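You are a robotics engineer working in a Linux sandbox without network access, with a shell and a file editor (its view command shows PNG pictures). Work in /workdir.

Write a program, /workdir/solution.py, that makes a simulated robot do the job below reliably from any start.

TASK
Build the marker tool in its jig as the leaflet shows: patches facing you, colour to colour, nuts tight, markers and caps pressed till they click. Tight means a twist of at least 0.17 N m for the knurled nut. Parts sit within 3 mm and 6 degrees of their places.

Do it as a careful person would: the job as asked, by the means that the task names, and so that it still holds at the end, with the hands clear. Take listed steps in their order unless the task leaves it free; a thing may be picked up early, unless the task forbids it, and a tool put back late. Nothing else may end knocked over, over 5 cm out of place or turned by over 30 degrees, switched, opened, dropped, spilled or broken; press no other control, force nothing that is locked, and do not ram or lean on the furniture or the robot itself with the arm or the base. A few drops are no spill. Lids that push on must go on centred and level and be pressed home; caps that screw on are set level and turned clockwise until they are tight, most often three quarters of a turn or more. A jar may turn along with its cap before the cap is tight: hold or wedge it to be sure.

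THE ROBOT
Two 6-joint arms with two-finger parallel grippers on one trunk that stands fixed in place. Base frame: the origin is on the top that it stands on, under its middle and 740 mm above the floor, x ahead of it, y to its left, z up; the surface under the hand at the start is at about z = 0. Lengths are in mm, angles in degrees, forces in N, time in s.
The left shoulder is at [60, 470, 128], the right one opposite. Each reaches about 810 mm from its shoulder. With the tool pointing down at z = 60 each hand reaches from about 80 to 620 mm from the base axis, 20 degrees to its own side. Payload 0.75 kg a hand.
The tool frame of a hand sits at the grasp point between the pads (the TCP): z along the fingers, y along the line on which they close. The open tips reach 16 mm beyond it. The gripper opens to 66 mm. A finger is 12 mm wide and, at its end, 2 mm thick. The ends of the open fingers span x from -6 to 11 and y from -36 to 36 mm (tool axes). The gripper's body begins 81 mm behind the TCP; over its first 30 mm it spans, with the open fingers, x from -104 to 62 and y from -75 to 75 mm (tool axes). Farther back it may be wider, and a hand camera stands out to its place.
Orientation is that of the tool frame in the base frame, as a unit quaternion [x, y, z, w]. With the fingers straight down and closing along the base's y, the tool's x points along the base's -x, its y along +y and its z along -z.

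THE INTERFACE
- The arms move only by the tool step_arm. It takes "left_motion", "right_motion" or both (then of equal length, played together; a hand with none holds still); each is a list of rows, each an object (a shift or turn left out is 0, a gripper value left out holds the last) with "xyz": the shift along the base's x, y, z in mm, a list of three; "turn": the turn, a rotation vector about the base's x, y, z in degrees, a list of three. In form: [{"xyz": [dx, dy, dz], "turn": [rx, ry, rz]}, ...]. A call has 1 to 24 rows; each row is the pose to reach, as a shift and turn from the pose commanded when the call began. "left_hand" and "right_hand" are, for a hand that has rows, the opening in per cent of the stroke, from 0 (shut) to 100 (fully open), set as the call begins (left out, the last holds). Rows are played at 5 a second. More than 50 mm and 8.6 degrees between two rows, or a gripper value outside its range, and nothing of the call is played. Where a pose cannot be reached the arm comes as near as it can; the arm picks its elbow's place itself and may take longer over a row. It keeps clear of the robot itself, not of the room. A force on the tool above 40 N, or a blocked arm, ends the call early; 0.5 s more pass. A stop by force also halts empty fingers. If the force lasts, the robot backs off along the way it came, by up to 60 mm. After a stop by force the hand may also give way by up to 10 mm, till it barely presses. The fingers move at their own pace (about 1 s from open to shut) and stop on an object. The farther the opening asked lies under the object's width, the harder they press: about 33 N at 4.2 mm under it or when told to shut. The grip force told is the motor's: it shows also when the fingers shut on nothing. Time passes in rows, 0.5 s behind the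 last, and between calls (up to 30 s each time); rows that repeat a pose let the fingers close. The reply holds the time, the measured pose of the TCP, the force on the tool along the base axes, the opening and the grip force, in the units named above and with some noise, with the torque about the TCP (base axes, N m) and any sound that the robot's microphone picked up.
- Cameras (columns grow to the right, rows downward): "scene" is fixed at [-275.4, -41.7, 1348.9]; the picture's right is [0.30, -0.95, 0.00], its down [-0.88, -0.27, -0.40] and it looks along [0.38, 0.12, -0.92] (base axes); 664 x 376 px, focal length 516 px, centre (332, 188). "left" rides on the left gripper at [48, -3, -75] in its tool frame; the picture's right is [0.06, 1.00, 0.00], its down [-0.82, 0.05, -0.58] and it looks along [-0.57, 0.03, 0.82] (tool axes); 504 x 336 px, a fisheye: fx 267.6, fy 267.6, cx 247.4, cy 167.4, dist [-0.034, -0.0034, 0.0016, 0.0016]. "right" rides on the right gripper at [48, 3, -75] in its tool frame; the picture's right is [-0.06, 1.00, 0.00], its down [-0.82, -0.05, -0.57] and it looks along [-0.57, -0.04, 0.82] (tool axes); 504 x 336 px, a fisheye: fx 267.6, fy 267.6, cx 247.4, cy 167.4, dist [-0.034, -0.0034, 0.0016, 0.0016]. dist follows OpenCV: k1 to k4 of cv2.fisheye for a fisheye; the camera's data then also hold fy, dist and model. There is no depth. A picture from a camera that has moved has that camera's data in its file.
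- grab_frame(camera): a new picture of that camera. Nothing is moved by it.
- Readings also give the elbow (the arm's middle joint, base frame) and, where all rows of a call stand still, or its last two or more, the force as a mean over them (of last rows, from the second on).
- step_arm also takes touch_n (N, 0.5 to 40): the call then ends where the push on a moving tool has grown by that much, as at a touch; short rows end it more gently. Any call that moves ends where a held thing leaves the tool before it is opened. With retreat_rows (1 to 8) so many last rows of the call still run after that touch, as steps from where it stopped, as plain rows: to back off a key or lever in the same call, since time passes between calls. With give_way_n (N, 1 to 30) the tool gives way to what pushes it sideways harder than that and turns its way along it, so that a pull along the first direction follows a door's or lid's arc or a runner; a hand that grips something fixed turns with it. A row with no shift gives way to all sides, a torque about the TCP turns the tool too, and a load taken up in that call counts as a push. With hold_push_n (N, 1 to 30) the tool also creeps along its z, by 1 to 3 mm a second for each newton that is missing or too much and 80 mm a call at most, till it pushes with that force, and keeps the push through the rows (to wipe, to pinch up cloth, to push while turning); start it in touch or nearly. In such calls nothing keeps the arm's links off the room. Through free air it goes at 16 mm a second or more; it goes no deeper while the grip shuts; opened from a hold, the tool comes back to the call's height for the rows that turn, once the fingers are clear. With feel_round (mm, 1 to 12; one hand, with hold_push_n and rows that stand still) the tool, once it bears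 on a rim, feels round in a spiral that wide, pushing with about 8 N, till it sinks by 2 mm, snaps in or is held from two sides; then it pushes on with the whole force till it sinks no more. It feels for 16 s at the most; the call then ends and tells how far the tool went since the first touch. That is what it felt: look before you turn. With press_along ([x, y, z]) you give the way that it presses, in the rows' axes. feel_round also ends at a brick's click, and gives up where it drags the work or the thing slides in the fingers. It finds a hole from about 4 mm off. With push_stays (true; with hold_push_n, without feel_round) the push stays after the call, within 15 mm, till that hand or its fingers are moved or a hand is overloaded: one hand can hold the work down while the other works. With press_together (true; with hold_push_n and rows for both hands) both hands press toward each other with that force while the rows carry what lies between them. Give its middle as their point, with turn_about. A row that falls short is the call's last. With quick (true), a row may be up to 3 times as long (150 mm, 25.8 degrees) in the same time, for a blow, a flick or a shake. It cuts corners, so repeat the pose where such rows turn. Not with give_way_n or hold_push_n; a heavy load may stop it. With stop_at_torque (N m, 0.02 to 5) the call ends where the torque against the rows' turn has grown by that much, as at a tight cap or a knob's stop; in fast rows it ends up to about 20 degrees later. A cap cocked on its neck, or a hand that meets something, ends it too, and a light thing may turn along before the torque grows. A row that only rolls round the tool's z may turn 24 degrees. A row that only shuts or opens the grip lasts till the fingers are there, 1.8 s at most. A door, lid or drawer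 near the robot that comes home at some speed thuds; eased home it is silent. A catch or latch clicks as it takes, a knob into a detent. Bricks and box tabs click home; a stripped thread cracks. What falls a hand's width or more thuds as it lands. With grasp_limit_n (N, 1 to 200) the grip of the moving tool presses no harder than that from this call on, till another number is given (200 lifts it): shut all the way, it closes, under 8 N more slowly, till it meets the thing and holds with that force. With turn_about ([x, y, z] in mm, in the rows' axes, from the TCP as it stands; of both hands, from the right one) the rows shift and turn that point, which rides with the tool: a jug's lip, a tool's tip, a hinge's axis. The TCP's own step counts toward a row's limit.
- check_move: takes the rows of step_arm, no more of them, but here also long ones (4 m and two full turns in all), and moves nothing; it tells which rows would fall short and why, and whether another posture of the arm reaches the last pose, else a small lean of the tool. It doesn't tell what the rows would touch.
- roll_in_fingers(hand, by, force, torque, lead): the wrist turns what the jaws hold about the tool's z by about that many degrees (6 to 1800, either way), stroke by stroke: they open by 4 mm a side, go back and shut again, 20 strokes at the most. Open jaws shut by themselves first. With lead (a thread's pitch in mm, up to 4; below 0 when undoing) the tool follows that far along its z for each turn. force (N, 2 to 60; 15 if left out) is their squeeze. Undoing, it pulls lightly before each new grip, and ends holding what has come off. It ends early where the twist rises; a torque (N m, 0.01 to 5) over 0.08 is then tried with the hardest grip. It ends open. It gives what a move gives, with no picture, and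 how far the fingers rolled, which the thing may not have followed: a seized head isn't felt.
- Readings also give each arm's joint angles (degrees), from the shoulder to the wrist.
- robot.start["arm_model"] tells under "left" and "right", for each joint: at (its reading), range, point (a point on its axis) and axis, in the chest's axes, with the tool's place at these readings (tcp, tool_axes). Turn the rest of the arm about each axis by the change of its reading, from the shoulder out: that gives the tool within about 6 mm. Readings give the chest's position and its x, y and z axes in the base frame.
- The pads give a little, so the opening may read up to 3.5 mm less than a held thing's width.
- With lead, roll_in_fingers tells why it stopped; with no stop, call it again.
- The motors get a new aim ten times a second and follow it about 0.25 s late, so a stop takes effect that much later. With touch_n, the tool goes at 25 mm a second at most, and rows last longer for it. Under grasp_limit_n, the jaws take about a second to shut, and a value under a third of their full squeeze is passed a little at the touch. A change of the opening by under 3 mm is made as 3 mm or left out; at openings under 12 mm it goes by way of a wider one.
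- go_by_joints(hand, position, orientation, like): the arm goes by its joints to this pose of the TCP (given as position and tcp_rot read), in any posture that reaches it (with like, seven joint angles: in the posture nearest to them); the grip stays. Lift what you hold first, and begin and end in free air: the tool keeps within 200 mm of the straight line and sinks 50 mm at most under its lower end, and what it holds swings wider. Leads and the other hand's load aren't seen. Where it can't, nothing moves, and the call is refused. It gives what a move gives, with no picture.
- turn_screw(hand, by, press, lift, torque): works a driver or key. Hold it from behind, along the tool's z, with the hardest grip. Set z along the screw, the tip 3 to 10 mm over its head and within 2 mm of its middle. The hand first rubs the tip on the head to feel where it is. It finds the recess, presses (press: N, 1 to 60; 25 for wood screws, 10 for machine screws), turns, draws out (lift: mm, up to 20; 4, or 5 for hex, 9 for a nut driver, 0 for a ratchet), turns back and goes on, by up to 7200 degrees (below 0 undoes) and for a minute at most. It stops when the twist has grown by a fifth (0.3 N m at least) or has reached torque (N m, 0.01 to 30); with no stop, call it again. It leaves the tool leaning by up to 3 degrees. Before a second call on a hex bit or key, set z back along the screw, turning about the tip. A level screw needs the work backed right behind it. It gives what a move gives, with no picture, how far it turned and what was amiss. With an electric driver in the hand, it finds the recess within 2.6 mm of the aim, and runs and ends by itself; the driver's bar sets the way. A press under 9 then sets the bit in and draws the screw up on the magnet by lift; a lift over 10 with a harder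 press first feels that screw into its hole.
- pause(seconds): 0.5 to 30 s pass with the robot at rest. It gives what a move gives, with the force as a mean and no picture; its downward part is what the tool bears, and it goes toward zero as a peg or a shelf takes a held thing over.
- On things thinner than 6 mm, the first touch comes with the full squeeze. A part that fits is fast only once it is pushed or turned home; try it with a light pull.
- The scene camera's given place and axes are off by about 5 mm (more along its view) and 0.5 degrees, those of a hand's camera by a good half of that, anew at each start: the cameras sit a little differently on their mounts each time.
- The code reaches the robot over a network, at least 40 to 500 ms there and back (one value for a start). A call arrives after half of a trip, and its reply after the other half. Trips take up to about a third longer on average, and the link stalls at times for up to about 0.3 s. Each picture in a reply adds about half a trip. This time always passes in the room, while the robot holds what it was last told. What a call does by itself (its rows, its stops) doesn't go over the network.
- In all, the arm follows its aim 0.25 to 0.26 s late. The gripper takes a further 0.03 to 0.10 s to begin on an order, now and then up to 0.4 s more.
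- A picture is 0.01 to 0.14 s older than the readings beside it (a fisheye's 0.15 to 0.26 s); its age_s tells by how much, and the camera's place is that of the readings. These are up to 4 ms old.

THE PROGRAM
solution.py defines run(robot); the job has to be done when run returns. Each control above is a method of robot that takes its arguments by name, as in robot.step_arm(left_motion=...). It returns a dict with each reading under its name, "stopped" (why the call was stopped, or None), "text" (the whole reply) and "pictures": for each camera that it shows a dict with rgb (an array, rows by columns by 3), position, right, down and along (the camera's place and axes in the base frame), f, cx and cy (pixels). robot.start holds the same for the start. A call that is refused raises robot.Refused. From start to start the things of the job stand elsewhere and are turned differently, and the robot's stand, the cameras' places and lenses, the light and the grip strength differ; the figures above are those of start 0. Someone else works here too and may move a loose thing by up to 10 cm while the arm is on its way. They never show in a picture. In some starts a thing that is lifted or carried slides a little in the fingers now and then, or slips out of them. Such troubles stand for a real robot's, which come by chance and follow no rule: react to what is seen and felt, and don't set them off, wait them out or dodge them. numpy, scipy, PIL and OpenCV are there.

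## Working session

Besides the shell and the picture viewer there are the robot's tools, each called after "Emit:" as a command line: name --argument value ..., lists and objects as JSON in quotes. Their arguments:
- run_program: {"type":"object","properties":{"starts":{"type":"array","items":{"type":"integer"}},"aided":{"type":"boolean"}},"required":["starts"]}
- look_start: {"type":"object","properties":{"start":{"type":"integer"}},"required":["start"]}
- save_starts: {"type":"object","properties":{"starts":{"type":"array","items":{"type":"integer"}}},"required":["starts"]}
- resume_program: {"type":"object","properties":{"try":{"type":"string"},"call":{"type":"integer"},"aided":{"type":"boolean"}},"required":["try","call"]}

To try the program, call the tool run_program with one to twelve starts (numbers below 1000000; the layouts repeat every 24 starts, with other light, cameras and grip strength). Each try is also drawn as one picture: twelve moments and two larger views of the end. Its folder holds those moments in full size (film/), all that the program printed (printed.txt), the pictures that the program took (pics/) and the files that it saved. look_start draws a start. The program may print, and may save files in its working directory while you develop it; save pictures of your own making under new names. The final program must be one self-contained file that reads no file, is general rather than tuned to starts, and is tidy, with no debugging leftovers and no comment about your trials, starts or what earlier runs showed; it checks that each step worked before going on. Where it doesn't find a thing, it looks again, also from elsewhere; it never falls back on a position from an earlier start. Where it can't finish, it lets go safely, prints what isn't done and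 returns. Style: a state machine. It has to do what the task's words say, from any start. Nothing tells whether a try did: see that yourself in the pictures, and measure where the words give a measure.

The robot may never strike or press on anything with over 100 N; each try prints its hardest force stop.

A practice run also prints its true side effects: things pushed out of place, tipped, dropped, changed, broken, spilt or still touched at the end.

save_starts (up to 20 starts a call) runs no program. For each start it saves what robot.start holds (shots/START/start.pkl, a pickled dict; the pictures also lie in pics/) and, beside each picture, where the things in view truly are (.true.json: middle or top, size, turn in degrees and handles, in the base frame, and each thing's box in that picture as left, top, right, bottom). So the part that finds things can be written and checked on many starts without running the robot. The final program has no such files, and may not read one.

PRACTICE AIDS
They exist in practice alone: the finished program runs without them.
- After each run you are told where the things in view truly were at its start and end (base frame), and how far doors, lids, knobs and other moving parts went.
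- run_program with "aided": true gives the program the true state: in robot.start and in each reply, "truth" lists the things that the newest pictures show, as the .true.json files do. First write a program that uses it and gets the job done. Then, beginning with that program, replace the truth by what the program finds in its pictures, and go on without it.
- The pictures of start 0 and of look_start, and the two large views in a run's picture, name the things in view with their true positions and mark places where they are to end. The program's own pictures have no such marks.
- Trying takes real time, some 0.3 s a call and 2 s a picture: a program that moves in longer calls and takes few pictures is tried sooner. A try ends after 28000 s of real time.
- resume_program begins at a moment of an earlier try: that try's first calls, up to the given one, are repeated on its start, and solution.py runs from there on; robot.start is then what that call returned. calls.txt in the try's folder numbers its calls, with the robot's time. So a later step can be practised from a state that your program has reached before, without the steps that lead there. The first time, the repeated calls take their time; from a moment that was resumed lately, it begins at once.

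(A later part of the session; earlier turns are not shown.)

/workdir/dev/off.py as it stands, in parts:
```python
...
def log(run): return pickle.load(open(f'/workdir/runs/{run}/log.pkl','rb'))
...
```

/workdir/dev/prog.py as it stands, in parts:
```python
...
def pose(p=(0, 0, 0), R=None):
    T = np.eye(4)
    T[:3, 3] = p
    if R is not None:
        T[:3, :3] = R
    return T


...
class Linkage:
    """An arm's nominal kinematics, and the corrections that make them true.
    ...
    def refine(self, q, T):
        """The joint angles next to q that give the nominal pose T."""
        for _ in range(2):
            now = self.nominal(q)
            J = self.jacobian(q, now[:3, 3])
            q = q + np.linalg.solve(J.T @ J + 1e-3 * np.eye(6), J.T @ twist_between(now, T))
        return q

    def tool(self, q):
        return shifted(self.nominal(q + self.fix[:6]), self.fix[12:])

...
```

```bash
cd /workdir/dev; cat > t1.py <<'E'
from off import *
D=log('049_start132'); G=D['log']; L=Linkage('left')
def show(a,b):
  for i in range(a,b):
    n,k,r=G[i]
    if n=='grab_frame': print(i+1,'pic'); continue
    T=pose(r['left_position'],Rotation.from_quat(r['left_tcp_rot']).as_matrix()); q=L.refine(np.delete(np.array(r['left_joint angles'],float),2),T)
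    aim=G[i+1][2]['_arms'][0]['aim_q']; L.fix=r['_arms'][0]['fix']
    print(i+1,n[:4],len(k.get('left_motion',[])),k.get('grasp_limit_n',''),L.tool(q)[:3,3],'q6 %.1f lead %.2f'%(q[5],aim[5]-q[5]),'F',np.array(r['left_force']),'M',np.array(r['left_ft_torque']),r['left_width'],r['left_grip_force'],(r['stopped'] or '')[:60],r.get('heard',''))
show(496,632)
E
python3 t1.py
```

```text
497 step 3  [221.47 231.54 124.76] q6 -159.2 lead -0.35 F [ 0.2  0.8 -1.2] M [-0.06  0.02  0.02] 33.5 0.1  
498 pic
499 step 17  [221.08 231.12 125.08] q6 159.9 lead 0.06 F [ 1.9 -0.5 -0.1] M [ 0.11  0.01 -0.01] 33.5 0.1  
500 step 2  [221.51 233.39 121.07] q6 159.7 lead -0.26 F [-0.7 -1.3  5.5] M [0.19 0.1  0.03] 33.5 0.1  
501 step 3 15 [221.71 233.59 120.86] q6 159.7 lead -0.13 F [ 0.6 -0.9  0.1] M [ 0.15 -0.09 -0.02] 22.1 14.8  
502 step 18  [224.2  235.98 121.25] q6 -50.1 lead 0.00 F [1.5 1.7 2.3] M [ 0.01  0.1  -0.08] 21.6 12.2 stopped in row 13 (left hand): the torque grew by the amount 
503 step 3  [223.32 234.39 121.25] q6 -49.4 lead -0.84 F [ 0.2 -1.2 -5.4] M [ 0.03 -0.1  -0.02] 33.8 0.1  
504 pic
505 step 8  [223.33 234.82 124.37] q6 61.8 lead -1.79 F [-0.7  0.9 -2.7] M [-0.01 -0.03 -0.03] 33.8 0.0  
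506 step 2  [218.08 227.71 128.67] q6 64.5 lead -2.02 F [-2.5  6.8 -3.2] M [-0.14  0.02  0.  ] 33.8 0.1  
507 go_b 0  [218.18 227.81 128.77] q6 64.4 lead -0.08 F [-0.3 -2.3  1.5] M [0.22 0.07 0.  ] 33.8 0.1  
508 step 2  [221.71 232.56 124.96] q6 62.3 lead -0.27 F [ 4.9 -9.5  0.8] M [0.22 0.1  0.01] 33.8 0.1  
509 step 3 200 [221.74 231.95 124.86] q6 62.3 lead -0.10 F [ 2.  -4.9  1.9] M [0.08 0.16 0.06] 21.8 22.5  
510 step 3  [221.74 231.85 124.86] q6 59.9 lead -0.74 F [ 3.3 -6.3 -0.4] M [0.07 0.06 0.18] 21.8 22.2  
511 step 3  [221.73 231.86 124.96] q6 57.2 lead -1.02 F [ 1.7 -5.5 -0.4] M [0.04 0.01 0.21] 21.8 21.9  
512 step 3  [221.64 231.84 124.97] q6 54.0 lead -0.80 F [-0.7 -1.9  1.2] M [-0.15 -0.25  0.19] 21.8 22.1  
513 step 3  [221.64 231.75 125.07] q6 51.4 lead -1.21 F [ 0.1 -3.6 -0.1] M [0.1  0.09 0.28] 21.8 21.7  
514 step 3  [221.84 231.82 125.19] q6 47.8 lead -0.59 F [-2.8 -1.6 -0.5] M [-0.19 -0.22  0.25] 21.8 21.8  
515 step 3  [221.64 231.82 125.29] q6 45.0 lead -0.78 F [-2.4  0.1 -0.3] M [-0.21 -0.25  0.23] 22.1 22.0  
516 step 3  [221.23 231.83 125.38] q6 42.6 lead -1.36 F [-2.6  0.1  0.1] M [-0.23 -0.11  0.28] 22.4 22.3  
517 step 3  [221.22 232.01 125.3 ] q6 39.3 lead -1.04 F [-3.   0.  -0.1] M [-0.2  -0.11  0.25] 22.4 22.1  
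518 step 3  [220.81 232.21 125.31] q6 36.1 lead -0.87 F [-3.4  0.6  0.5] M [-0.16 -0.12  0.23] 22.6 22.3  
519 step 3  [220.31 232.3  125.32] q6 33.3 lead -1.14 F [-3.3 -0.8  0.8] M [ 0.   -0.07  0.24] 22.6 22.1  
520 step 3  [219.89 232.6  125.42] q6 29.5 lead -0.31 F [-3.1 -1.7  3.4] M [0.15 0.19 0.07] 22.4 21.9  
521 step 3  [219.58 232.88 125.44] q6 26.5 lead -0.25 F [-3.4 -1.5  6.2] M [-0.11  0.09  0.14] 21.8 22.6  
522 step 3  [220.81 232.97 125.24] q6 26.0 lead 0.33 F [ 0.5 -3.7 -0.1] M [-0.06 -0.12 -0.01] 33.8 0.1  
523 pic
524 step 9  [221.11 233.19 125.32] q6 159.8 lead 0.17 F [ 3.7 -5.1  1.9] M [ 0.16  0.14 -0.01] 33.8 0.0  
525 step 2  [221.04 231.9  123.6 ] q6 160.2 lead -0.22 F [-0.2  0.3  5.2] M [ 0.1   0.06 -0.01] 33.8 0.2  
526 step 3 15 [221.35 232.1  123.4 ] q6 160.0 lead 0.14 F [ 0.5 -2.6  0.4] M [0.21 0.02 0.03] 23.1 14.0  
527 step 19  [221.49 231.14 123.35] q6 90.1 lead 0.00 F [-1.6 -2.2  0.2] M [ 0.22  0.07 -0.11] 22.1 11.0 stopped in row 6 (left hand): the torque grew by the amount  
528 step 3  [223.5  232.16 123.52] q6 90.6 lead -0.59 F [ 0.5 -4.1 -2.2] M [ 0.17  0.14 -0.02] 33.8 0.0  
529 pic
530 step 4  [223.71 231.93 123.95] q6 60.2 lead -0.23 F [ 1.7 -3.7 -1.8] M [ 0.13 -0.03 -0.04] 33.8 0.1  
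531 step 2  [223.79 232.57 127.22] q6 60.7 lead -0.05 F [ 5.2 -9.4  1. ] M [0.15 0.17 0.04] 33.8 0.0  
532 go_b 0  [224.09 232.87 127.12] q6 60.5 lead 0.10 F [ 0.4 -0.5 -2. ] M [-0.27 -0.05  0.  ] 33.8 0.1  
533 step 2  [221.89 233.71 122.55] q6 60.8 lead -0.13 F [0.8 0.5 3.6] M [ 0.07 -0.06 -0.03] 33.8 0.2  
534 step 2  [221.59 232.79 122.48] q6 60.4 lead -0.11 F [-3.7  7.3 -2.4] M [-0.02 -0.09 -0.01] 33.8 0.0  
535 step 3 200 [221.61 232.27 122.59] q6 59.9 lead 0.37 F [-1.4 -0.5 -0.2] M [ 0.15 -0.04 -0.02] 22.1 21.7  
536 step 3  [221.51 232.28 122.59] q6 57.6 lead -0.28 F [-0.5 -3.3  0.6] M [-0.03 -0.04  0.06] 21.8 22.1  
537 step 3  [221.5  232.29 122.58] q6 54.9 lead -0.56 F [ 0.2 -3.3 -0.1] M [0.06 0.04 0.09] 21.6 21.9  
538 step 3  [221.51 232.29 122.68] q6 52.0 lead -0.65 F [ 0.3 -3.6 -0.3] M [0.15 0.05 0.14] 21.3 22.4  
539 step 3  [221.51 232.18 122.79] q6 49.2 lead -0.87 F [ 0.4 -4.8  0.1] M [ 0.04 -0.01  0.2 ] 21.3 22.1  
540 step 3  [221.51 232.17 122.8 ] q6 46.3 lead -0.96 F [-0.1 -3.8  1.1] M [0.14 0.03 0.26] 21.6 22.0  
541 step 3  [221.41 232.18 122.69] q6 43.8 lead -1.48 F [-0.8 -2.6  1.9] M [-0.04 -0.08  0.29] 21.6 22.3  
542 step 3  [221.11 232.26 122.71] q6 40.4 lead -1.13 F [-1.3 -3.   2.5] M [ 0.03 -0.05  0.26] 21.8 22.0  
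543 step 3  [220.6  232.64 122.42] q6 37.3 lead -0.98 F [-2.7  0.5 -1.2] M [-0.17 -0.18  0.26] 22.1 21.7  
544 step 3  [220.3  232.84 122.43] q6 34.5 lead -1.17 F [-3.2 -0.1  0. ] M [-0.07 -0.09  0.26] 22.1 22.4  
545 step 3  [219.68 232.93 122.74] q6 31.4 lead -1.05 F [-5.6  1.2 -0.1] M [ 0.   -0.08  0.22] 22.4 21.7  
546 step 3  [219.38 232.91 122.67] q6 27.7 lead -0.44 F [-2.4 -0.3  2. ] M [0.04 0.02 0.14] 22.1 21.4  
547 step 3  [219.17 233.11 122.66] q6 25.9 lead -1.64 F [-2.1 -1.4  5.1] M [ 0.05 -0.02  0.4 ] 22.1 21.4  
548 step 3  [220.09 232.64 122.53] q6 25.5 lead 0.35 F [ 1.3 -2.3 -1.7] M [ 0.   -0.07 -0.04] 34.1 0.1  
549 pic
550 step 9  [219.17 233.12 122.65] q6 159.8 lead 0.15 F [ 0.6 -0.6 -2. ] M [-0.01  0.02  0.02] 34.1 0.0  
551 step 2  [221.39 232.14 123.84] q6 159.6 lead -0.34 F [-5.7  5.7 -2.2] M [-0.29 -0.08  0.09] 34.1 0.0  
552 step 3 15 [221.69 232.24 123.94] q6 159.4 lead 0.16 F [ 0.5 -1.3 -0.4] M [ 0.18 -0.04 -0.02] 23.1 14.5  
553 step 18  [210.04 233.52 124.  ] q6 49.9 lead 0.00 F [-1.8  0.3  1.4] M [ 0.21  0.09 -0.06] 9.1 11.7 stopped in row 7 (left hand): the torque grew by the amount  
554 step 3  [210.66 233.21 124.2 ] q6 50.1 lead -0.27 F [-0.5 -1.5 -2.9] M [0.12 0.12 0.02] 34.3 0.1  
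555 pic
556 step 3  [211.47 232.64 124.58] q6 60.1 lead -0.15 F [ 1.1 -3.7 -2. ] M [ 0.19  0.14 -0.01] 34.3 0.0  
557 step 2  [222.78 232.67 127.53] q6 58.7 lead -0.49 F [-5.6  5.9 -2. ] M [0.14 0.06 0.02] 34.3 0.1  
558 go_b 0  [223.68 232.1  127.3 ] q6 59.0 lead -0.34 F [ 1.5 -2.1 -0.2] M [-0.13 -0.1  -0.05] 34.3 0.1  
559 step 2  [221.99 233.6  123.36] q6 58.3 lead -0.06 F [0.7 0.3 4.3] M [-0.07 -0.08  0.  ] 34.3 0.0  
560 step 2  [221.99 233.12 123.34] q6 58.5 lead 0.17 F [-3.7  6.7 -1.8] M [-0.01  0.09  0.01] 34.3 0.1  
561 step 3 200 [222.   231.92 123.55] q6 58.4 lead 0.09 F [ 0.6 -4.   0.4] M [ 0.22  0.03 -0.04] 22.6 22.4  
562 step 3  [222.   231.92 123.55] q6 56.2 lead -0.74 F [ 2.9 -5.3  0.2] M [0.09 0.16 0.13] 22.6 22.0  
563 step 3  [222.   232.04 123.53] q6 53.2 lead -0.69 F [ 2.6 -2.5  2.3] M [-0.11  0.02  0.  ] 22.1 22.3  
564 step 3  [221.8  232.13 123.54] q6 49.5 lead 0.05 F [ 0.  -2.8  0.8] M [ 0.12 -0.05 -0.02] 21.6 22.0  
565 step 3  [221.8  232.03 123.64] q6 47.4 lead -0.90 F [0.5 0.1 0.6] M [-0.07  0.    0.14] 21.6 22.2  
566 step 3  [221.8  231.94 123.74] q6 44.7 lead -1.15 F [ 0.3 -1.2 -0.2] M [-0.11  0.    0.19] 21.3 22.2  
567 step 3  [221.9  231.94 123.74] q6 42.1 lead -1.61 F [-0.5 -1.7  0.3] M [0.03 0.04 0.27] 21.3 22.1  
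568 step 3  [221.7  231.94 123.73] q6 39.0 lead -1.52 F [ 1.3 -6.3  1.4] M [0.06 0.02 0.3 ] 21.6 22.5  
569 step 3  [221.6  232.12 123.65] q6 35.9 lead -1.42 F [ 1.6 -4.   0. ] M [-0.16 -0.12  0.28] 21.8 22.4  
570 step 3  [221.18 232.32 123.65] q6 33.2 lead -1.66 F [-0.7 -0.6 -0.3] M [-0.06 -0.03  0.32] 22.1 22.2  
571 step 3  [220.57 232.71 123.76] q6 30.0 lead -1.45 F [-1.2 -1.5  0.1] M [-0.12 -0.08  0.22] 22.1 21.5  
572 step 3  [220.26 233.   123.77] q6 27.1 lead -1.56 F [-1.8 -1.9  6.6] M [0.12 0.04 0.31] 22.4 21.7  
573 step 3  [220.06 233.4  123.77] q6 23.9 lead -1.35 F [-3.5  0.8  5.9] M [-0.02  0.02  0.26] 22.4 22.1  
574 step 3  [220.86 233.32 123.95] q6 23.3 lead 0.52 F [ 0.3  0.2 -2.1] M [-0.08 -0.14 -0.09] 34.3 0.1  
575 pic
576 step 9  [220.76 233.4  124.18] q6 159.5 lead 0.51 F [-0.3  0.5 -3.2] M [-0.14 -0.2  -0.04] 34.3 0.1  
577 step 2  [221.9  232.32 122.74] q6 159.7 lead 0.33 F [-3.2  7.5 -1.2] M [-0.01  0.08  0.  ] 34.3 0.1  
578 step 3 15 [222.3  232.33 122.83] q6 159.7 lead -0.08 F [-0.3 -0.2  0.3] M [-0.02 -0.2  -0.01] 23.1 14.1  
579 step 18  [211.57 233.82 123.49] q6 45.6 lead 0.00 F [-5.5  4.2  1.6] M [ 0.33  0.11 -0.09] 12.2 6.8 stopped in row 8 (left hand): the torque grew by the amount  
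580 step 3  [214.71 232.89 123.91] q6 46.5 lead -0.87 F [-1.4  0.6 -3.8] M [ 0.15  0.05 -0.04] 34.1 0.0  
581 pic
582 step 3  [215.6  232.86 124.35] q6 61.3 lead -1.34 F [ 1.1 -0.3 -3.6] M [ 0.06  0.11 -0.03] 34.1 0.1  
583 step 2  [222.27 230.71 127.61] q6 61.5 lead -1.28 F [-4.8  6.5 -1.2] M [0.18 0.1  0.  ] 34.1 0.1  
584 go_b 0  [223.07 230.81 127.5 ] q6 61.4 lead 0.05 F [ 0.2  1.4 -1.4] M [-0.22 -0.05  0.02] 34.1 0.1  
585 step 2  [221.46 232.16 125.13] q6 60.2 lead 0.04 F [ 0.6 -0.8  3.7] M [-0.08 -0.16 -0.04] 34.1 0.0  
586 step 3 200 [221.06 231.76 125.03] q6 60.3 lead -0.07 F [-0.1  0.1  0.6] M [-0.06 -0.15  0.01] 22.9 22.7  
587 step 3  [220.95 231.85 125.14] q6 57.6 lead -0.37 F [0.2 0.1 0.9] M [-0.24 -0.04  0.02] 22.6 21.6  
588 step 3  [220.85 232.34 125.35] q6 54.4 lead -0.17 F [-1.7 -0.5 -0.6] M [-0.09 -0.13  0.01] 22.4 22.3  
589 step 3  [220.33 232.55 125.44] q6 52.0 lead -0.77 F [0.2 0.  0.9] M [0.03 0.13 0.12] 21.8 21.3  
590 step 3  [219.93 232.24 125.15] q6 48.5 lead -0.30 F [-1.3 -2.8  0.7] M [0.2  0.02 0.08] 21.6 22.1  
591 step 3  [219.93 232.35 125.15] q6 46.1 lead -0.91 F [ 0.1 -2.3  0.2] M [0.07 0.14 0.14] 21.3 21.8  
592 step 3  [220.14 232.25 125.15] q6 42.8 lead -0.63 F [-1.3  0.  -0.3] M [ 0.08 -0.05  0.11] 21.3 21.7  
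593 step 3  [220.44 232.46 125.23] q6 40.5 lead -1.25 F [-3.   2.6 -0.3] M [-0.23 -0.08  0.2 ] 21.3 21.3  
594 step 3  [220.64 232.44 125.35] q6 37.4 lead -1.17 F [-2.5  2.2 -0.7] M [-0.15  0.04  0.25] 21.3 22.4  
595 step 3  [220.74 232.54 125.35] q6 34.8 lead -1.62 F [-0.2 -0.8  0.7] M [-0.14  0.11  0.32] 21.6 22.4  
596 step 3  [220.53 232.65 125.45] q6 32.0 lead -1.76 F [-2.8  3.3  0.3] M [-0.14 -0.03  0.28] 21.6 22.3  
597 step 3  [219.94 232.34 125.46] q6 28.3 lead -1.12 F [-0.6 -3.3  1.5] M [ 0.17 -0.01  0.21] 21.8 22.5  
598 step 3  [219.62 232.54 125.46] q6 25.8 lead -1.58 F [-2.4  1.4 -0.2] M [-0.2  -0.01  0.29] 21.8 21.7  
599 step 3  [219.72 232.47 125.53] q6 25.8 lead 0.01 F [-1.  -0.2 -1.8] M [-0.11 -0.16  0.01] 33.8 0.2  
600 pic
601 step 9  [219.51 232.24 126.07] q6 159.6 lead 0.42 F [-0.5 -0.5 -0.4] M [-0.01 -0.09 -0.03] 33.8 0.1  
602 step 2  [221.57 232.24 123.54] q6 159.4 lead -0.36 F [ 0.3 -0.8  5. ] M [0.18 0.18 0.04] 33.8 0.1  
603 step 3 15 [222.06 232.64 123.33] q6 159.4 lead 0.00 F [-0.2 -0.5 -0.5] M [ 0.04 -0.12  0.05] 23.1 14.2  
604 step 18  [218.23 236.98 124.2 ] q6 6.7 lead 0.00 F [-2.5  4.   1.4] M [-0.16 -0.08 -0.09] 19.5 12.0 stopped in row 9 (left hand): the torque grew by the amount  
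605 step 3  [218.44 236.69 124.4 ] q6 6.9 lead -0.26 F [-1.  -0.4 -3.5] M [0.13 0.18 0.05] 34.3 0.0  
606 pic
607 step 5  [219.3 235.9 126. ] q6 61.0 lead -0.98 F [-1.5  1.4 -5.2] M [-0.19 -0.16 -0.05] 34.6 0.7  
608 step 2  [223.07 230.37 127.97] q6 61.0 lead -1.00 F [-4.5  6.8 -0.9] M [0.21 0.1  0.01] 34.3 0.1  
609 go_b 0  [223.18 230.18 128.06] q6 61.0 lead -0.05 F [-1.1  0.7 -1.7] M [-0.18 -0.12  0.  ] 34.3 0.1  
610 step 2  [221.76 231.95 124.66] q6 61.0 lead -0.19 F [ 1.  -0.7  4.6] M [0.12 0.2  0.01] 34.3 0.1  
611 step 3 200 [221.67 231.47 124.04] q6 61.0 lead -0.01 F [-1.   1.5 -0.8] M [-0.22 -0.06 -0.02] 23.1 22.2  
612 step 3  [221.67 231.37 124.24] q6 58.9 lead -0.94 F [ 0.2 -0.3 -0.1] M [-0.21 -0.03  0.09] 23.1 21.8  
613 step 3  [221.77 231.45 124.36] q6 55.6 lead -0.59 F [-0.2 -0.7 -0.3] M [-0.13  0.05  0.06] 22.9 21.9  
614 step 3  [221.86 231.49 124.43] q6 52.2 lead -0.28 F [-0.1  0.3  0.8] M [-0.3  -0.01 -0.04] 22.6 21.7  
615 step 3  [221.87 231.48 124.54] q6 49.1 lead -0.09 F [ 2.1 -4.3 -0.2] M [-0.08 -0.07 -0.06] 22.1 22.1  
616 step 3  [221.46 231.67 124.55] q6 46.2 lead -0.22 F [-0.1 -1.  -0.1] M [-0.09 -0.14 -0.04] 21.6 21.7  
617 step 3  [221.57 231.85 124.46] q6 43.3 lead -0.36 F [ 0.5 -2.1  0.5] M [-0.06  0.13  0.1 ] 21.6 22.2  
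618 step 3  [221.77 231.86 124.45] q6 40.9 lead -0.96 F [ 0.  -0.5 -0.1] M [-0.1   0.04  0.17] 21.6 21.8  
619 step 3  [221.78 231.74 124.57] q6 37.7 lead -0.78 F [ 0.9 -1.4 -0.6] M [-0.2  -0.02  0.25] 21.3 21.7  
620 step 3  [221.77 231.74 124.57] q6 35.1 lead -1.17 F [ 0.5 -1.9  0.1] M [-0.21  0.03  0.33] 21.6 22.4  
621 step 3  [221.47 231.94 124.67] q6 32.2 lead -1.26 F [-1.3 -1.6 -0.2] M [-0.26 -0.1   0.29] 21.6 21.9  
622 step 3  [221.47 231.94 124.67] q6 32.1 lead 0.13 F [ 0.   0.  -0.2] M [-0.1   0.1  -0.03] 21.6 21.9  
623 step 2  [221.47 231.94 124.67] q6 32.1 lead -0.01 F [0.5 0.  0. ] M [-0.1   0.07  0.02] 21.6 21.6  
624 step 4 200 [221.57 232.03 124.68] q6 32.0 lead 0.10 F [ 0.5 -1.8 -0.9] M [ 0.12 -0.02  0.05] 42.6 0.0  
625 step 7  [223.88 230.45 167.16] q6 32.0 lead 0.12 F [ 1.8 -1.7 -5.4] M [-0.18 -0.04 -0.03] 42.6 0.1  
626 pic
627 step 6  [225.1  230.46 200.17] q6 5.2 lead -0.24 F [-3.5  7.5 -4.6] M [-0.25 -0.06  0.06] 65.8 0.1  
628 pic
629 step 16  [192.76 199.41 186.39] q6 126.9 lead 0.34 F [ 1.3 -0.2  3.7] M [0.12 0.1  0.05] 65.8 0.0  
630 pic
631 step 11  [301.38 469.65 261.06] q6 0.4 lead -0.28 F [ 8.6 -0.7  3.9] M [ 0.03 -0.26  0.01] 65.8 0.0  
632 step 0  [300.2  470.43 260.78] q6 0.1 lead -0.00 F [ 6.7 -1.2  2.5] M [ 0.07 -0.17  0.02] 65.8 0.0  
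```

```bash
cd /workdir; sed -n '1,190p' runs/049_start132/printed.txt | cut -c1-170
```

```text
965 747 [41 23 33 38 48 33  9 47 72 66 35 57 38 49 47  6 18 11 33 43] [0.06 0.05 0.06 0.02 0.02 0.02]
1172 964 [49 25 44 59 52 40 23 48 86 77 45 72 51 71 49 16 27 24 46 60] [0.08 0.06 0.11 0.02 0.02 0.02]
[]
[45 t=84] housing
  inspect spring [231. 206.  25.] False 2 0.67
spring left aside cost 5.1 lean 10 40.4 40.4
  pick spring [-0.6  0.   0.   0.   0.   0. ] 0.51
  pick spring [-0.4  0.4  0.   0.   0.   0. ] 0.62
  grip 19.8 [-0.25 -0.76  0.05  0.14 -0.11  0.07]
  hold [-0.98 -0.35 -0.18  0.    0.    0.  ] -0.06 19.8
  hold [0.11 0.16 0.02 0.   0.   0.  ] 0.69 19.8
  sink -0.3 [ 0.49 -0.09  0.9  -0.1  -0.16 -0.2 ] [ 1.2 -0.9 10.1] None
[68 t=167] spring
housing left  cost 3.5 lean 0 54 54
  pick housing [-0.19 -0.36 -0.11  0.03  0.48  0.07] 1
  pick housing [-0.04  0.05  0.03 -0.    0.03 -0.02] 1
  grip 33.5 [ 1.19  0.23 -0.46 -0.11  0.31 -0.06]
  hold [ 0.45 -0.33 -0.33  0.28 -0.19  0.05] 0.75 33.5
  hold [ 0.48 -0.28 -0.33  0.26 -0.16  0.08] 0.75 33.5
  anchor [ 0.37 -0.67  0.25] [ 0.39 -0.78  0.31] 0.86 3.1
  hold [ 0.53 -0.25 -0.41  0.23 -0.15  0.07] 0.75 33.5
  anchor [ 0.22 -0.81  0.33] [ 0.22 -0.87  0.37] 0.84 3.1
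  aligned [ 0.73  0.06 12.95] [-0.03  0.05 -0.03]
  sink 3 [ 1.3  -0.45  6.77 -0.25 -0.22  0.26] [0.2 1.2 6.8] None
  sink -3 [ 0.69 -1.08  4.04 -0.42 -0.23 -0.21] [ 0.4  2.2 19.2] None
  check [-0.44  0.39 -0.3   0.22 -0.12  0.07] 0.69
[99 t=219] housing
  inspect spring [406.55 451.93  15.  ] False 2 0.02
trouble: there is no spring where one was thought to be
[103 t=232] spring
  found spring [409.55 351.93  15.  ]
[111 t=249] spring
  inspect spring [409.55 351.93  15.  ] False 2 0.7
spring left  cost 4.6 lean 0 40.4 40.4
  pick spring [ 1.  -0.6  0.   0.   0.   0. ] 0.66
  pick spring [0. 0. 0. 0. 0. 0.] 0.72
  grip 19.0 [-0.09  0.99 -0.04 -0.33 -0.04  0.27]
  hold [-0.03  0.24 -0.    0.    0.    0.  ] 0.72 19.0
  hold [-0.1   0.18 -0.    0.    0.    0.  ] 0.42 19.0
  anchor [ 0.06 -0.15  0.32] [ 0.09 -0.44  0.01] 0.68 4.24
  hold [-0.02  0.34 -0.    0.    0.    0.  ] 0.38 19.0
  anchor [ 0.31 -0.    0.26] [ 0.38 -0.3  -0.21] 0.66 4.58
  aligned [ 0.02 -0.07 19.3 ] [ 0.13 -0.02 -0.11]
  sink 10.5 [ 0.01 -0.48 11.17 -0.13  0.2  -0.38] [ 0.  -0.7  4. ] None
  sink 0 [-0.15  0.2   0.5  -0.11  0.18 -0.32] [ 0.  -0.4  4.6] None
  glints True
[141 t=307] spring
  inspect spring [315. 229.  15.] False 2 0.68
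spring left  cost 5.0 lean 0 40.4 40.4
  pick spring [1. 0. 0. 0. 0. 0.] 0.65
  pick spring [-1.  0.  0.  0.  0.  0.] 0.7
  grip 19.8 [-1.47  0.17 -0.08  0.13 -0.59 -0.07]
  hold [0.1  0.21 0.   0.   0.   0.  ] 0.75 19.8
  hold [0.04 0.15 0.   0.   0.   0.  ] 0.32 19.8
  anchor [ 0.41 -0.11 -0.04] [ 0.41 -0.2  -0.16] 0.71 4.12
  hold [1.44 0.14 0.02 0.   0.   0.  ] 0.3 19.8
  anchor [ 0.33 -0.38 -0.17] [ 0.4  -0.17 -0.17] 0.68 4.12
  aligned [ 0.25  0.25 18.9 ] [-0.17  0.13 -0.2 ]
  sink 10.5 [-0.15  0.8   9.68 -0.    0.27 -0.14] [ 0.  -0.6  4.5] None
  sink 0 [-0.42  0.98 -0.58  0.01  0.25 -0.08] [ 1.4 -0.3  4.1] None
  glints True
[171 t=361] spring
  inspect spring [182. 502.  15.] False 2 0.63
spring left aside cost 17.4 lean 20 40.4 40.4
  pick spring [-0.6  0.   0.   0.   0.   0. ] 0.41
  pick spring [0. 0. 0. 0. 0. 0.] 0.51
  grip 19.5 [ 0.07  0.48  0.   -0.27 -0.22 -0.02]
  hold [-0.33  0.31 -0.12  0.    0.    0.  ] 1.0 19.5
  hold [-0.45  0.37 -0.17  0.    0.    0.  ] 0.74 19.5
  sink -0.3 [-0.76 -0.17 -0.6   0.05  0.23 -0.08] [-3.6  2.6  4.9] None
[192 t=414] spring
  inspect spring [358.17 159.33  15.  ] False 2 0.74
spring left  cost 4.6 lean 0 40.4 40.4
  pick spring [-0.4  0.   0.   0.   0.   0. ] 0.69
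  pick spring [-0.4  0.4  0.   0.   0.   0. ] 0.73
  grip 19.2 [ 0.81  0.68  0.49 -0.15  0.13  0.36]
  hold [-1.11  0.25  0.    0.    0.    0.  ] 0.68 19.2
  hold [ 0.27  0.42 -0.    0.    0.    0.  ] 0.38 19.2
  anchor [ 0.37 -0.32 -0.48] [ 0.54 -0.28 -0.75] 0.71 4.36
  hold [ 0.34  0.05 -0.    0.    0.    0.  ] 0.38 19.2
  anchor [ 0.3  -0.54 -0.23] [ 0.26 -0.25 -0.38] 0.67 4.36
  aligned [-0.11  0.36 18.83] [ 0.05  0.1  -0.11]
  sink 10.5 [ 0.7   0.32 13.57 -0.02 -0.15 -0.07] [ 3.  -2.2 16.5] None
trouble: the spring does not go in
  hold [-1.15  0.49  0.    0.    0.    0.  ] 0.23 19.0
  sink -0.3 [-0.24 -0.54  0.08 -0.3  -0.13  0.  ] [ 0.  -1.1  3.6] None
[220 t=468] spring
  inspect spring [360.   155.82  15.  ] False 2 0.75
spring left  cost 4.6 lean 0 40.4 40.4
  pick spring [-0.4  0.6  0.   0.   0.   0. ] 0.71
  pick spring [0. 0. 0. 0. 0. 0.] 0.73
  grip 19.0 [ 0.74  0.39 -0.44 -0.11  0.24  0.1 ]
  hold [-1.13  0.38  0.    0.    0.    0.  ] 0.65 19.0
  hold [-1.36  0.45  0.    0.    0.    0.  ] 0.32 19.0
  anchor [ 0.46 -0.4  -0.52] [ 0.61 -0.41 -0.58] 0.72 4.64
  hold [ 0.91  0.25 -0.    0.    0.    0.  ] 0.34 19.0
  anchor [ 0.53 -0.61 -0.27] [ 0.73 -0.49 -0.37] 0.72 4.64
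  aligned [ 0.53 -0.23 18.19] [ 0.01 -0.18  0.17]
  sink 10.5 [ 0.86 -1.4  14.46 -0.24 -0.11  0.03] [-0.6 -2.3 17.3] None
trouble: the spring does not go in
  hold [-1.38  0.31  0.01  0.    0.    0.  ] 0.45 19.0
  sink -0.3 [ 0.09  0.11 -0.19  0.04  0.11 -0.11] [ 1.2 -0.1  5.1] None
[257 t=534] spring
  inspect spring [360.13 155.46  15.  ] False 2 0.72
spring left  cost 4.6 lean 0 40.4 40.4
  pick spring [0.  0.6 0.  0.  0.  0. ] 0.69
  pick spring [-0.4  0.   0.   0.   0.   0. ] 0.73
  grip 19.0 [ 0.75 -0.8  -0.03  0.05  0.05 -0.27]
  hold [-0.4   0.32  0.    0.    0.    0.  ] 0.72 19.0
  hold [-0.42  0.47  0.    0.    0.    0.  ] 0.35 19.0
  anchor [ 0.28 -0.26 -0.33] [ 0.57 -0.51 -0.45] 0.72 4.58
  hold [-0.07  0.55  0.    0.    0.    0.  ] 0.37 19.0
  anchor [ 0.36 -0.4  -0.3 ] [ 0.61 -0.61 -0.46] 0.7 4.69
  aligned [-0.24  0.01 19.19] [-0.03 -0.02 -0.28]
  sink 10.5 [ 0.69 -1.42 14.42 -0.26 -0.28 -0.24] [ 2.1 -1.1 18.7] None
trouble: the spring does not go in
  hold [-0.58  0.36  0.    0.    0.    0.  ] 0.45 19.0
  sink -0.3 [-0.08  0.03 -0.3  -0.11  0.04 -0.26] [-1.6  0.4  5.6] None
[288 t=592] spring
  inspect spring [359.05 155.41  15.  ] False 2 0.69
spring left  cost 4.6 lean 0 40.4 40.4
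  pick spring [0.6 0.4 0.  0.  0.  0. ] 0.66
  pick spring [ 0. -1.  0.  0.  0.  0.] 0.72
  grip 19.0 [ 0.08 -0.36 -0.42  0.01 -0.06 -0.17]
  hold [-0.06  0.31 -0.    0.    0.    0.  ] 0.7 19.0
  hold [-0.12  0.75 -0.    0.    0.    0.  ] 0.36 19.0
  anchor [ 0.28 -0.36 -0.14] [ 0.51 -0.63 -0.24] 0.72 4.22
  hold [0.03 0.58 0.   0.   0.   0.  ] 0.31 19.0
  anchor [ 0.36 -0.33 -0.29] [ 0.58 -0.55 -0.42] 0.69 4.22
  aligned [ 0.04  0.04 18.46] [ 0.19 -0.06  0.11]
  sink 10.5 [ 0.29  0.45 10.12  0.11  0.    0.16] [-0.6 -0.2  3.6] None
  sink 0 [-0.04 -1.01 -0.41 -0.05  0.3  -0.11] [0.3 1.  3.7] None
  glints True
[315 t=641] spring
teal plunger left  cost 7.3 lean 12 38 38
  pick teal plunger [ 0.39  0.3   0.09 -0.44 -0.41 -0.17] 0.57
  pick teal plunger [ 0.02  0.05 -0.22 -0.22 -0.   -0.09] 0.8
  grip 16.9 [-1.11  0.23  0.26  0.09 -0.33  0.34]
  hold [-0.33  0.14  0.29  0.18  0.19  0.04] 0.64 16.9
  hold [-0.18  0.21  0.1   0.09  0.26  0.02] 0.53 16.9
  anchor [ 0.34  0.04 -0.24] [ 0.45 -0.44  0.12] 0.7 4.06
  hold [-0.35  0.33  0.52 -0.14  0.05 -0.03] 0.52 16.9
  anchor [ 0.13 -0.1  -0.18] [ 0.69 -0.53 -0.09] 0.71 4.06
  aligned [-0.02  0.06 35.98] [0.07 0.18 0.15]
  sink 28.5 [-0.22 -0.6  28.83 -0.08  0.01  0.18] [ 0.1 -0.3  4.8] None
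  sink 0 [-0.39 -0.25  0.05  0.1   0.15  0.04] [ 1.2 -0.5  4.2] None
  check [-0.24 -0.34  0.01  0.12 -0.09  0.  ] 0.65
[341 t=686] teal plunger
purple plunger left  cost 4.5 lean 0 38 38
  pick purple plunger [-0.38  0.58 -0.63 -0.05 -0.3  -0.05] 0.89
  pick purple plunger [ 0.25 -0.13 -0.31 -0.11 -0.11 -0.05] 0.9
  grip 16.6 [-0.49 -0.5   0.04  0.05 -0.07  0.27]
  hold [-0.34  0.35  0.46 -0.09 -0.06  0.  ] 0.7 16.6
  hold [ 0.1   0.37 -0.06 -0.11  0.45 -0.  ] 0.64 16.6
  anchor [ 0.08 -0.08 -0.38] [ 0.34 -0.57 -0.47] 0.74 4.03
  hold [ 0.16  0.39 -0.15 -0.21  0.48 -0.  ] 0.63 16.6
  anchor [ 0.17  0.26 -0.12] [ 0.48 -0.99 -0.2 ] 0.77 4.05
  aligned [-0.08  0.9  35.26] [ 0.33 -0.13 -0.07]
  sink 28.5 [-0.57  0.12 28.06  0.    0.18 -0.03] [-0.5 -1.4  4.3] None
  sink 0 [ 0.58  0.78 -0.71 -0.04  0.04  0.31] [-0.1  0.   3.3] None
  check [ 0.51  0.02  0.05  0.04 -0.13  0.  ] 0.59
[367 t=730] purple plunger
orange plunger left  cost 5.3 lean 12 38 38
  pick orange plunger [ 0.3  -0.02 -0.81 -0.3  -0.13 -0.11] 0.89
  pick orange plunger [ 0.13  0.02 -0.28 -0.07  0.08 -0.02] 0.92
  grip 16.6 [ 0.49  0.18  0.82 -0.14  0.1  -0.18]
  hold [ 0.09  0.03 -0.15  0.36  0.24 -0.07] 0.82 16.6
  hold [ 0.96  0.09 -0.08  0.21  0.45 -0.04] 0.68 16.6
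  anchor [ 0.22 -0.23 -0.34] [ 0.54 -1.   -0.72] 0.64 4.26
  hold [ 1.01  0.05 -0.22  0.28  0.46 -0.06] 0.68 16.6
  anchor [ 0.29 -0.05 -0.28] [ 0.64 -0.72 -0.58] 0.64 4.52
  aligned [ 0.08  0.3  35.82] [-0.    0.08  0.09]
  sink 28.5 [ 0.01  0.58 28.56  0.   -0.14 -0.32] [0.9 0.6 4.3] None
  sink 0 [-0.54  0.5   0.74  0.22 -0.18 -0.06] [1.3 0.3 5.3] None
  check [-0.31 -0.63 -0.82  0.31 -0.16  0.  ] 0.69
[392 t=771] orange plunger
plate left  cost 4.6 lean 0 54 54
  pick plate [ 0.44  0.24 -0.4  -0.69  0.43 -0.07] 0.86
  pick plate [-0.74  0.37  0.82  1.03  5.54  0.03] 0.97
  grip 33.3 [-0.33 -0.33  0.03  0.16  0.12  0.1 ]
  hold [ 0.09  0.33  0.75 -1.65 -0.23  0.04] 0.75 33.3
  hold [-0.05  0.37  1.03 -1.87 -0.28 -0.02] 0.71 33.3
  anchor [ 0.48  0.   -0.04] [ 0.48 -0.   -0.04] 0.0 3.59
  hold [ 0.09  0.37  0.87 -1.86 -0.22  0.01] 0.72 33.3
  anchor [ 0.19  0.23 -0.08] [ 0.18  0.22 -0.08] 0.0 3.98
  aligned [ 0.25  0.3  21.05] [ 0.11 -0.06 -0.03]
  sink 13 [-0.47  0.17 12.51 -0.13 -0.   -0.14] [ 1.1 -1.3  3.9] None
  sink 0 [-0.74  0.49  0.34  0.05 -0.02 -0.06] [ 0.5 -1.8  5.5] None
  check [-0.8   0.39 -0.17 -0.21 -0.23 -0.15] 0.72
[417 t=811] plate
```

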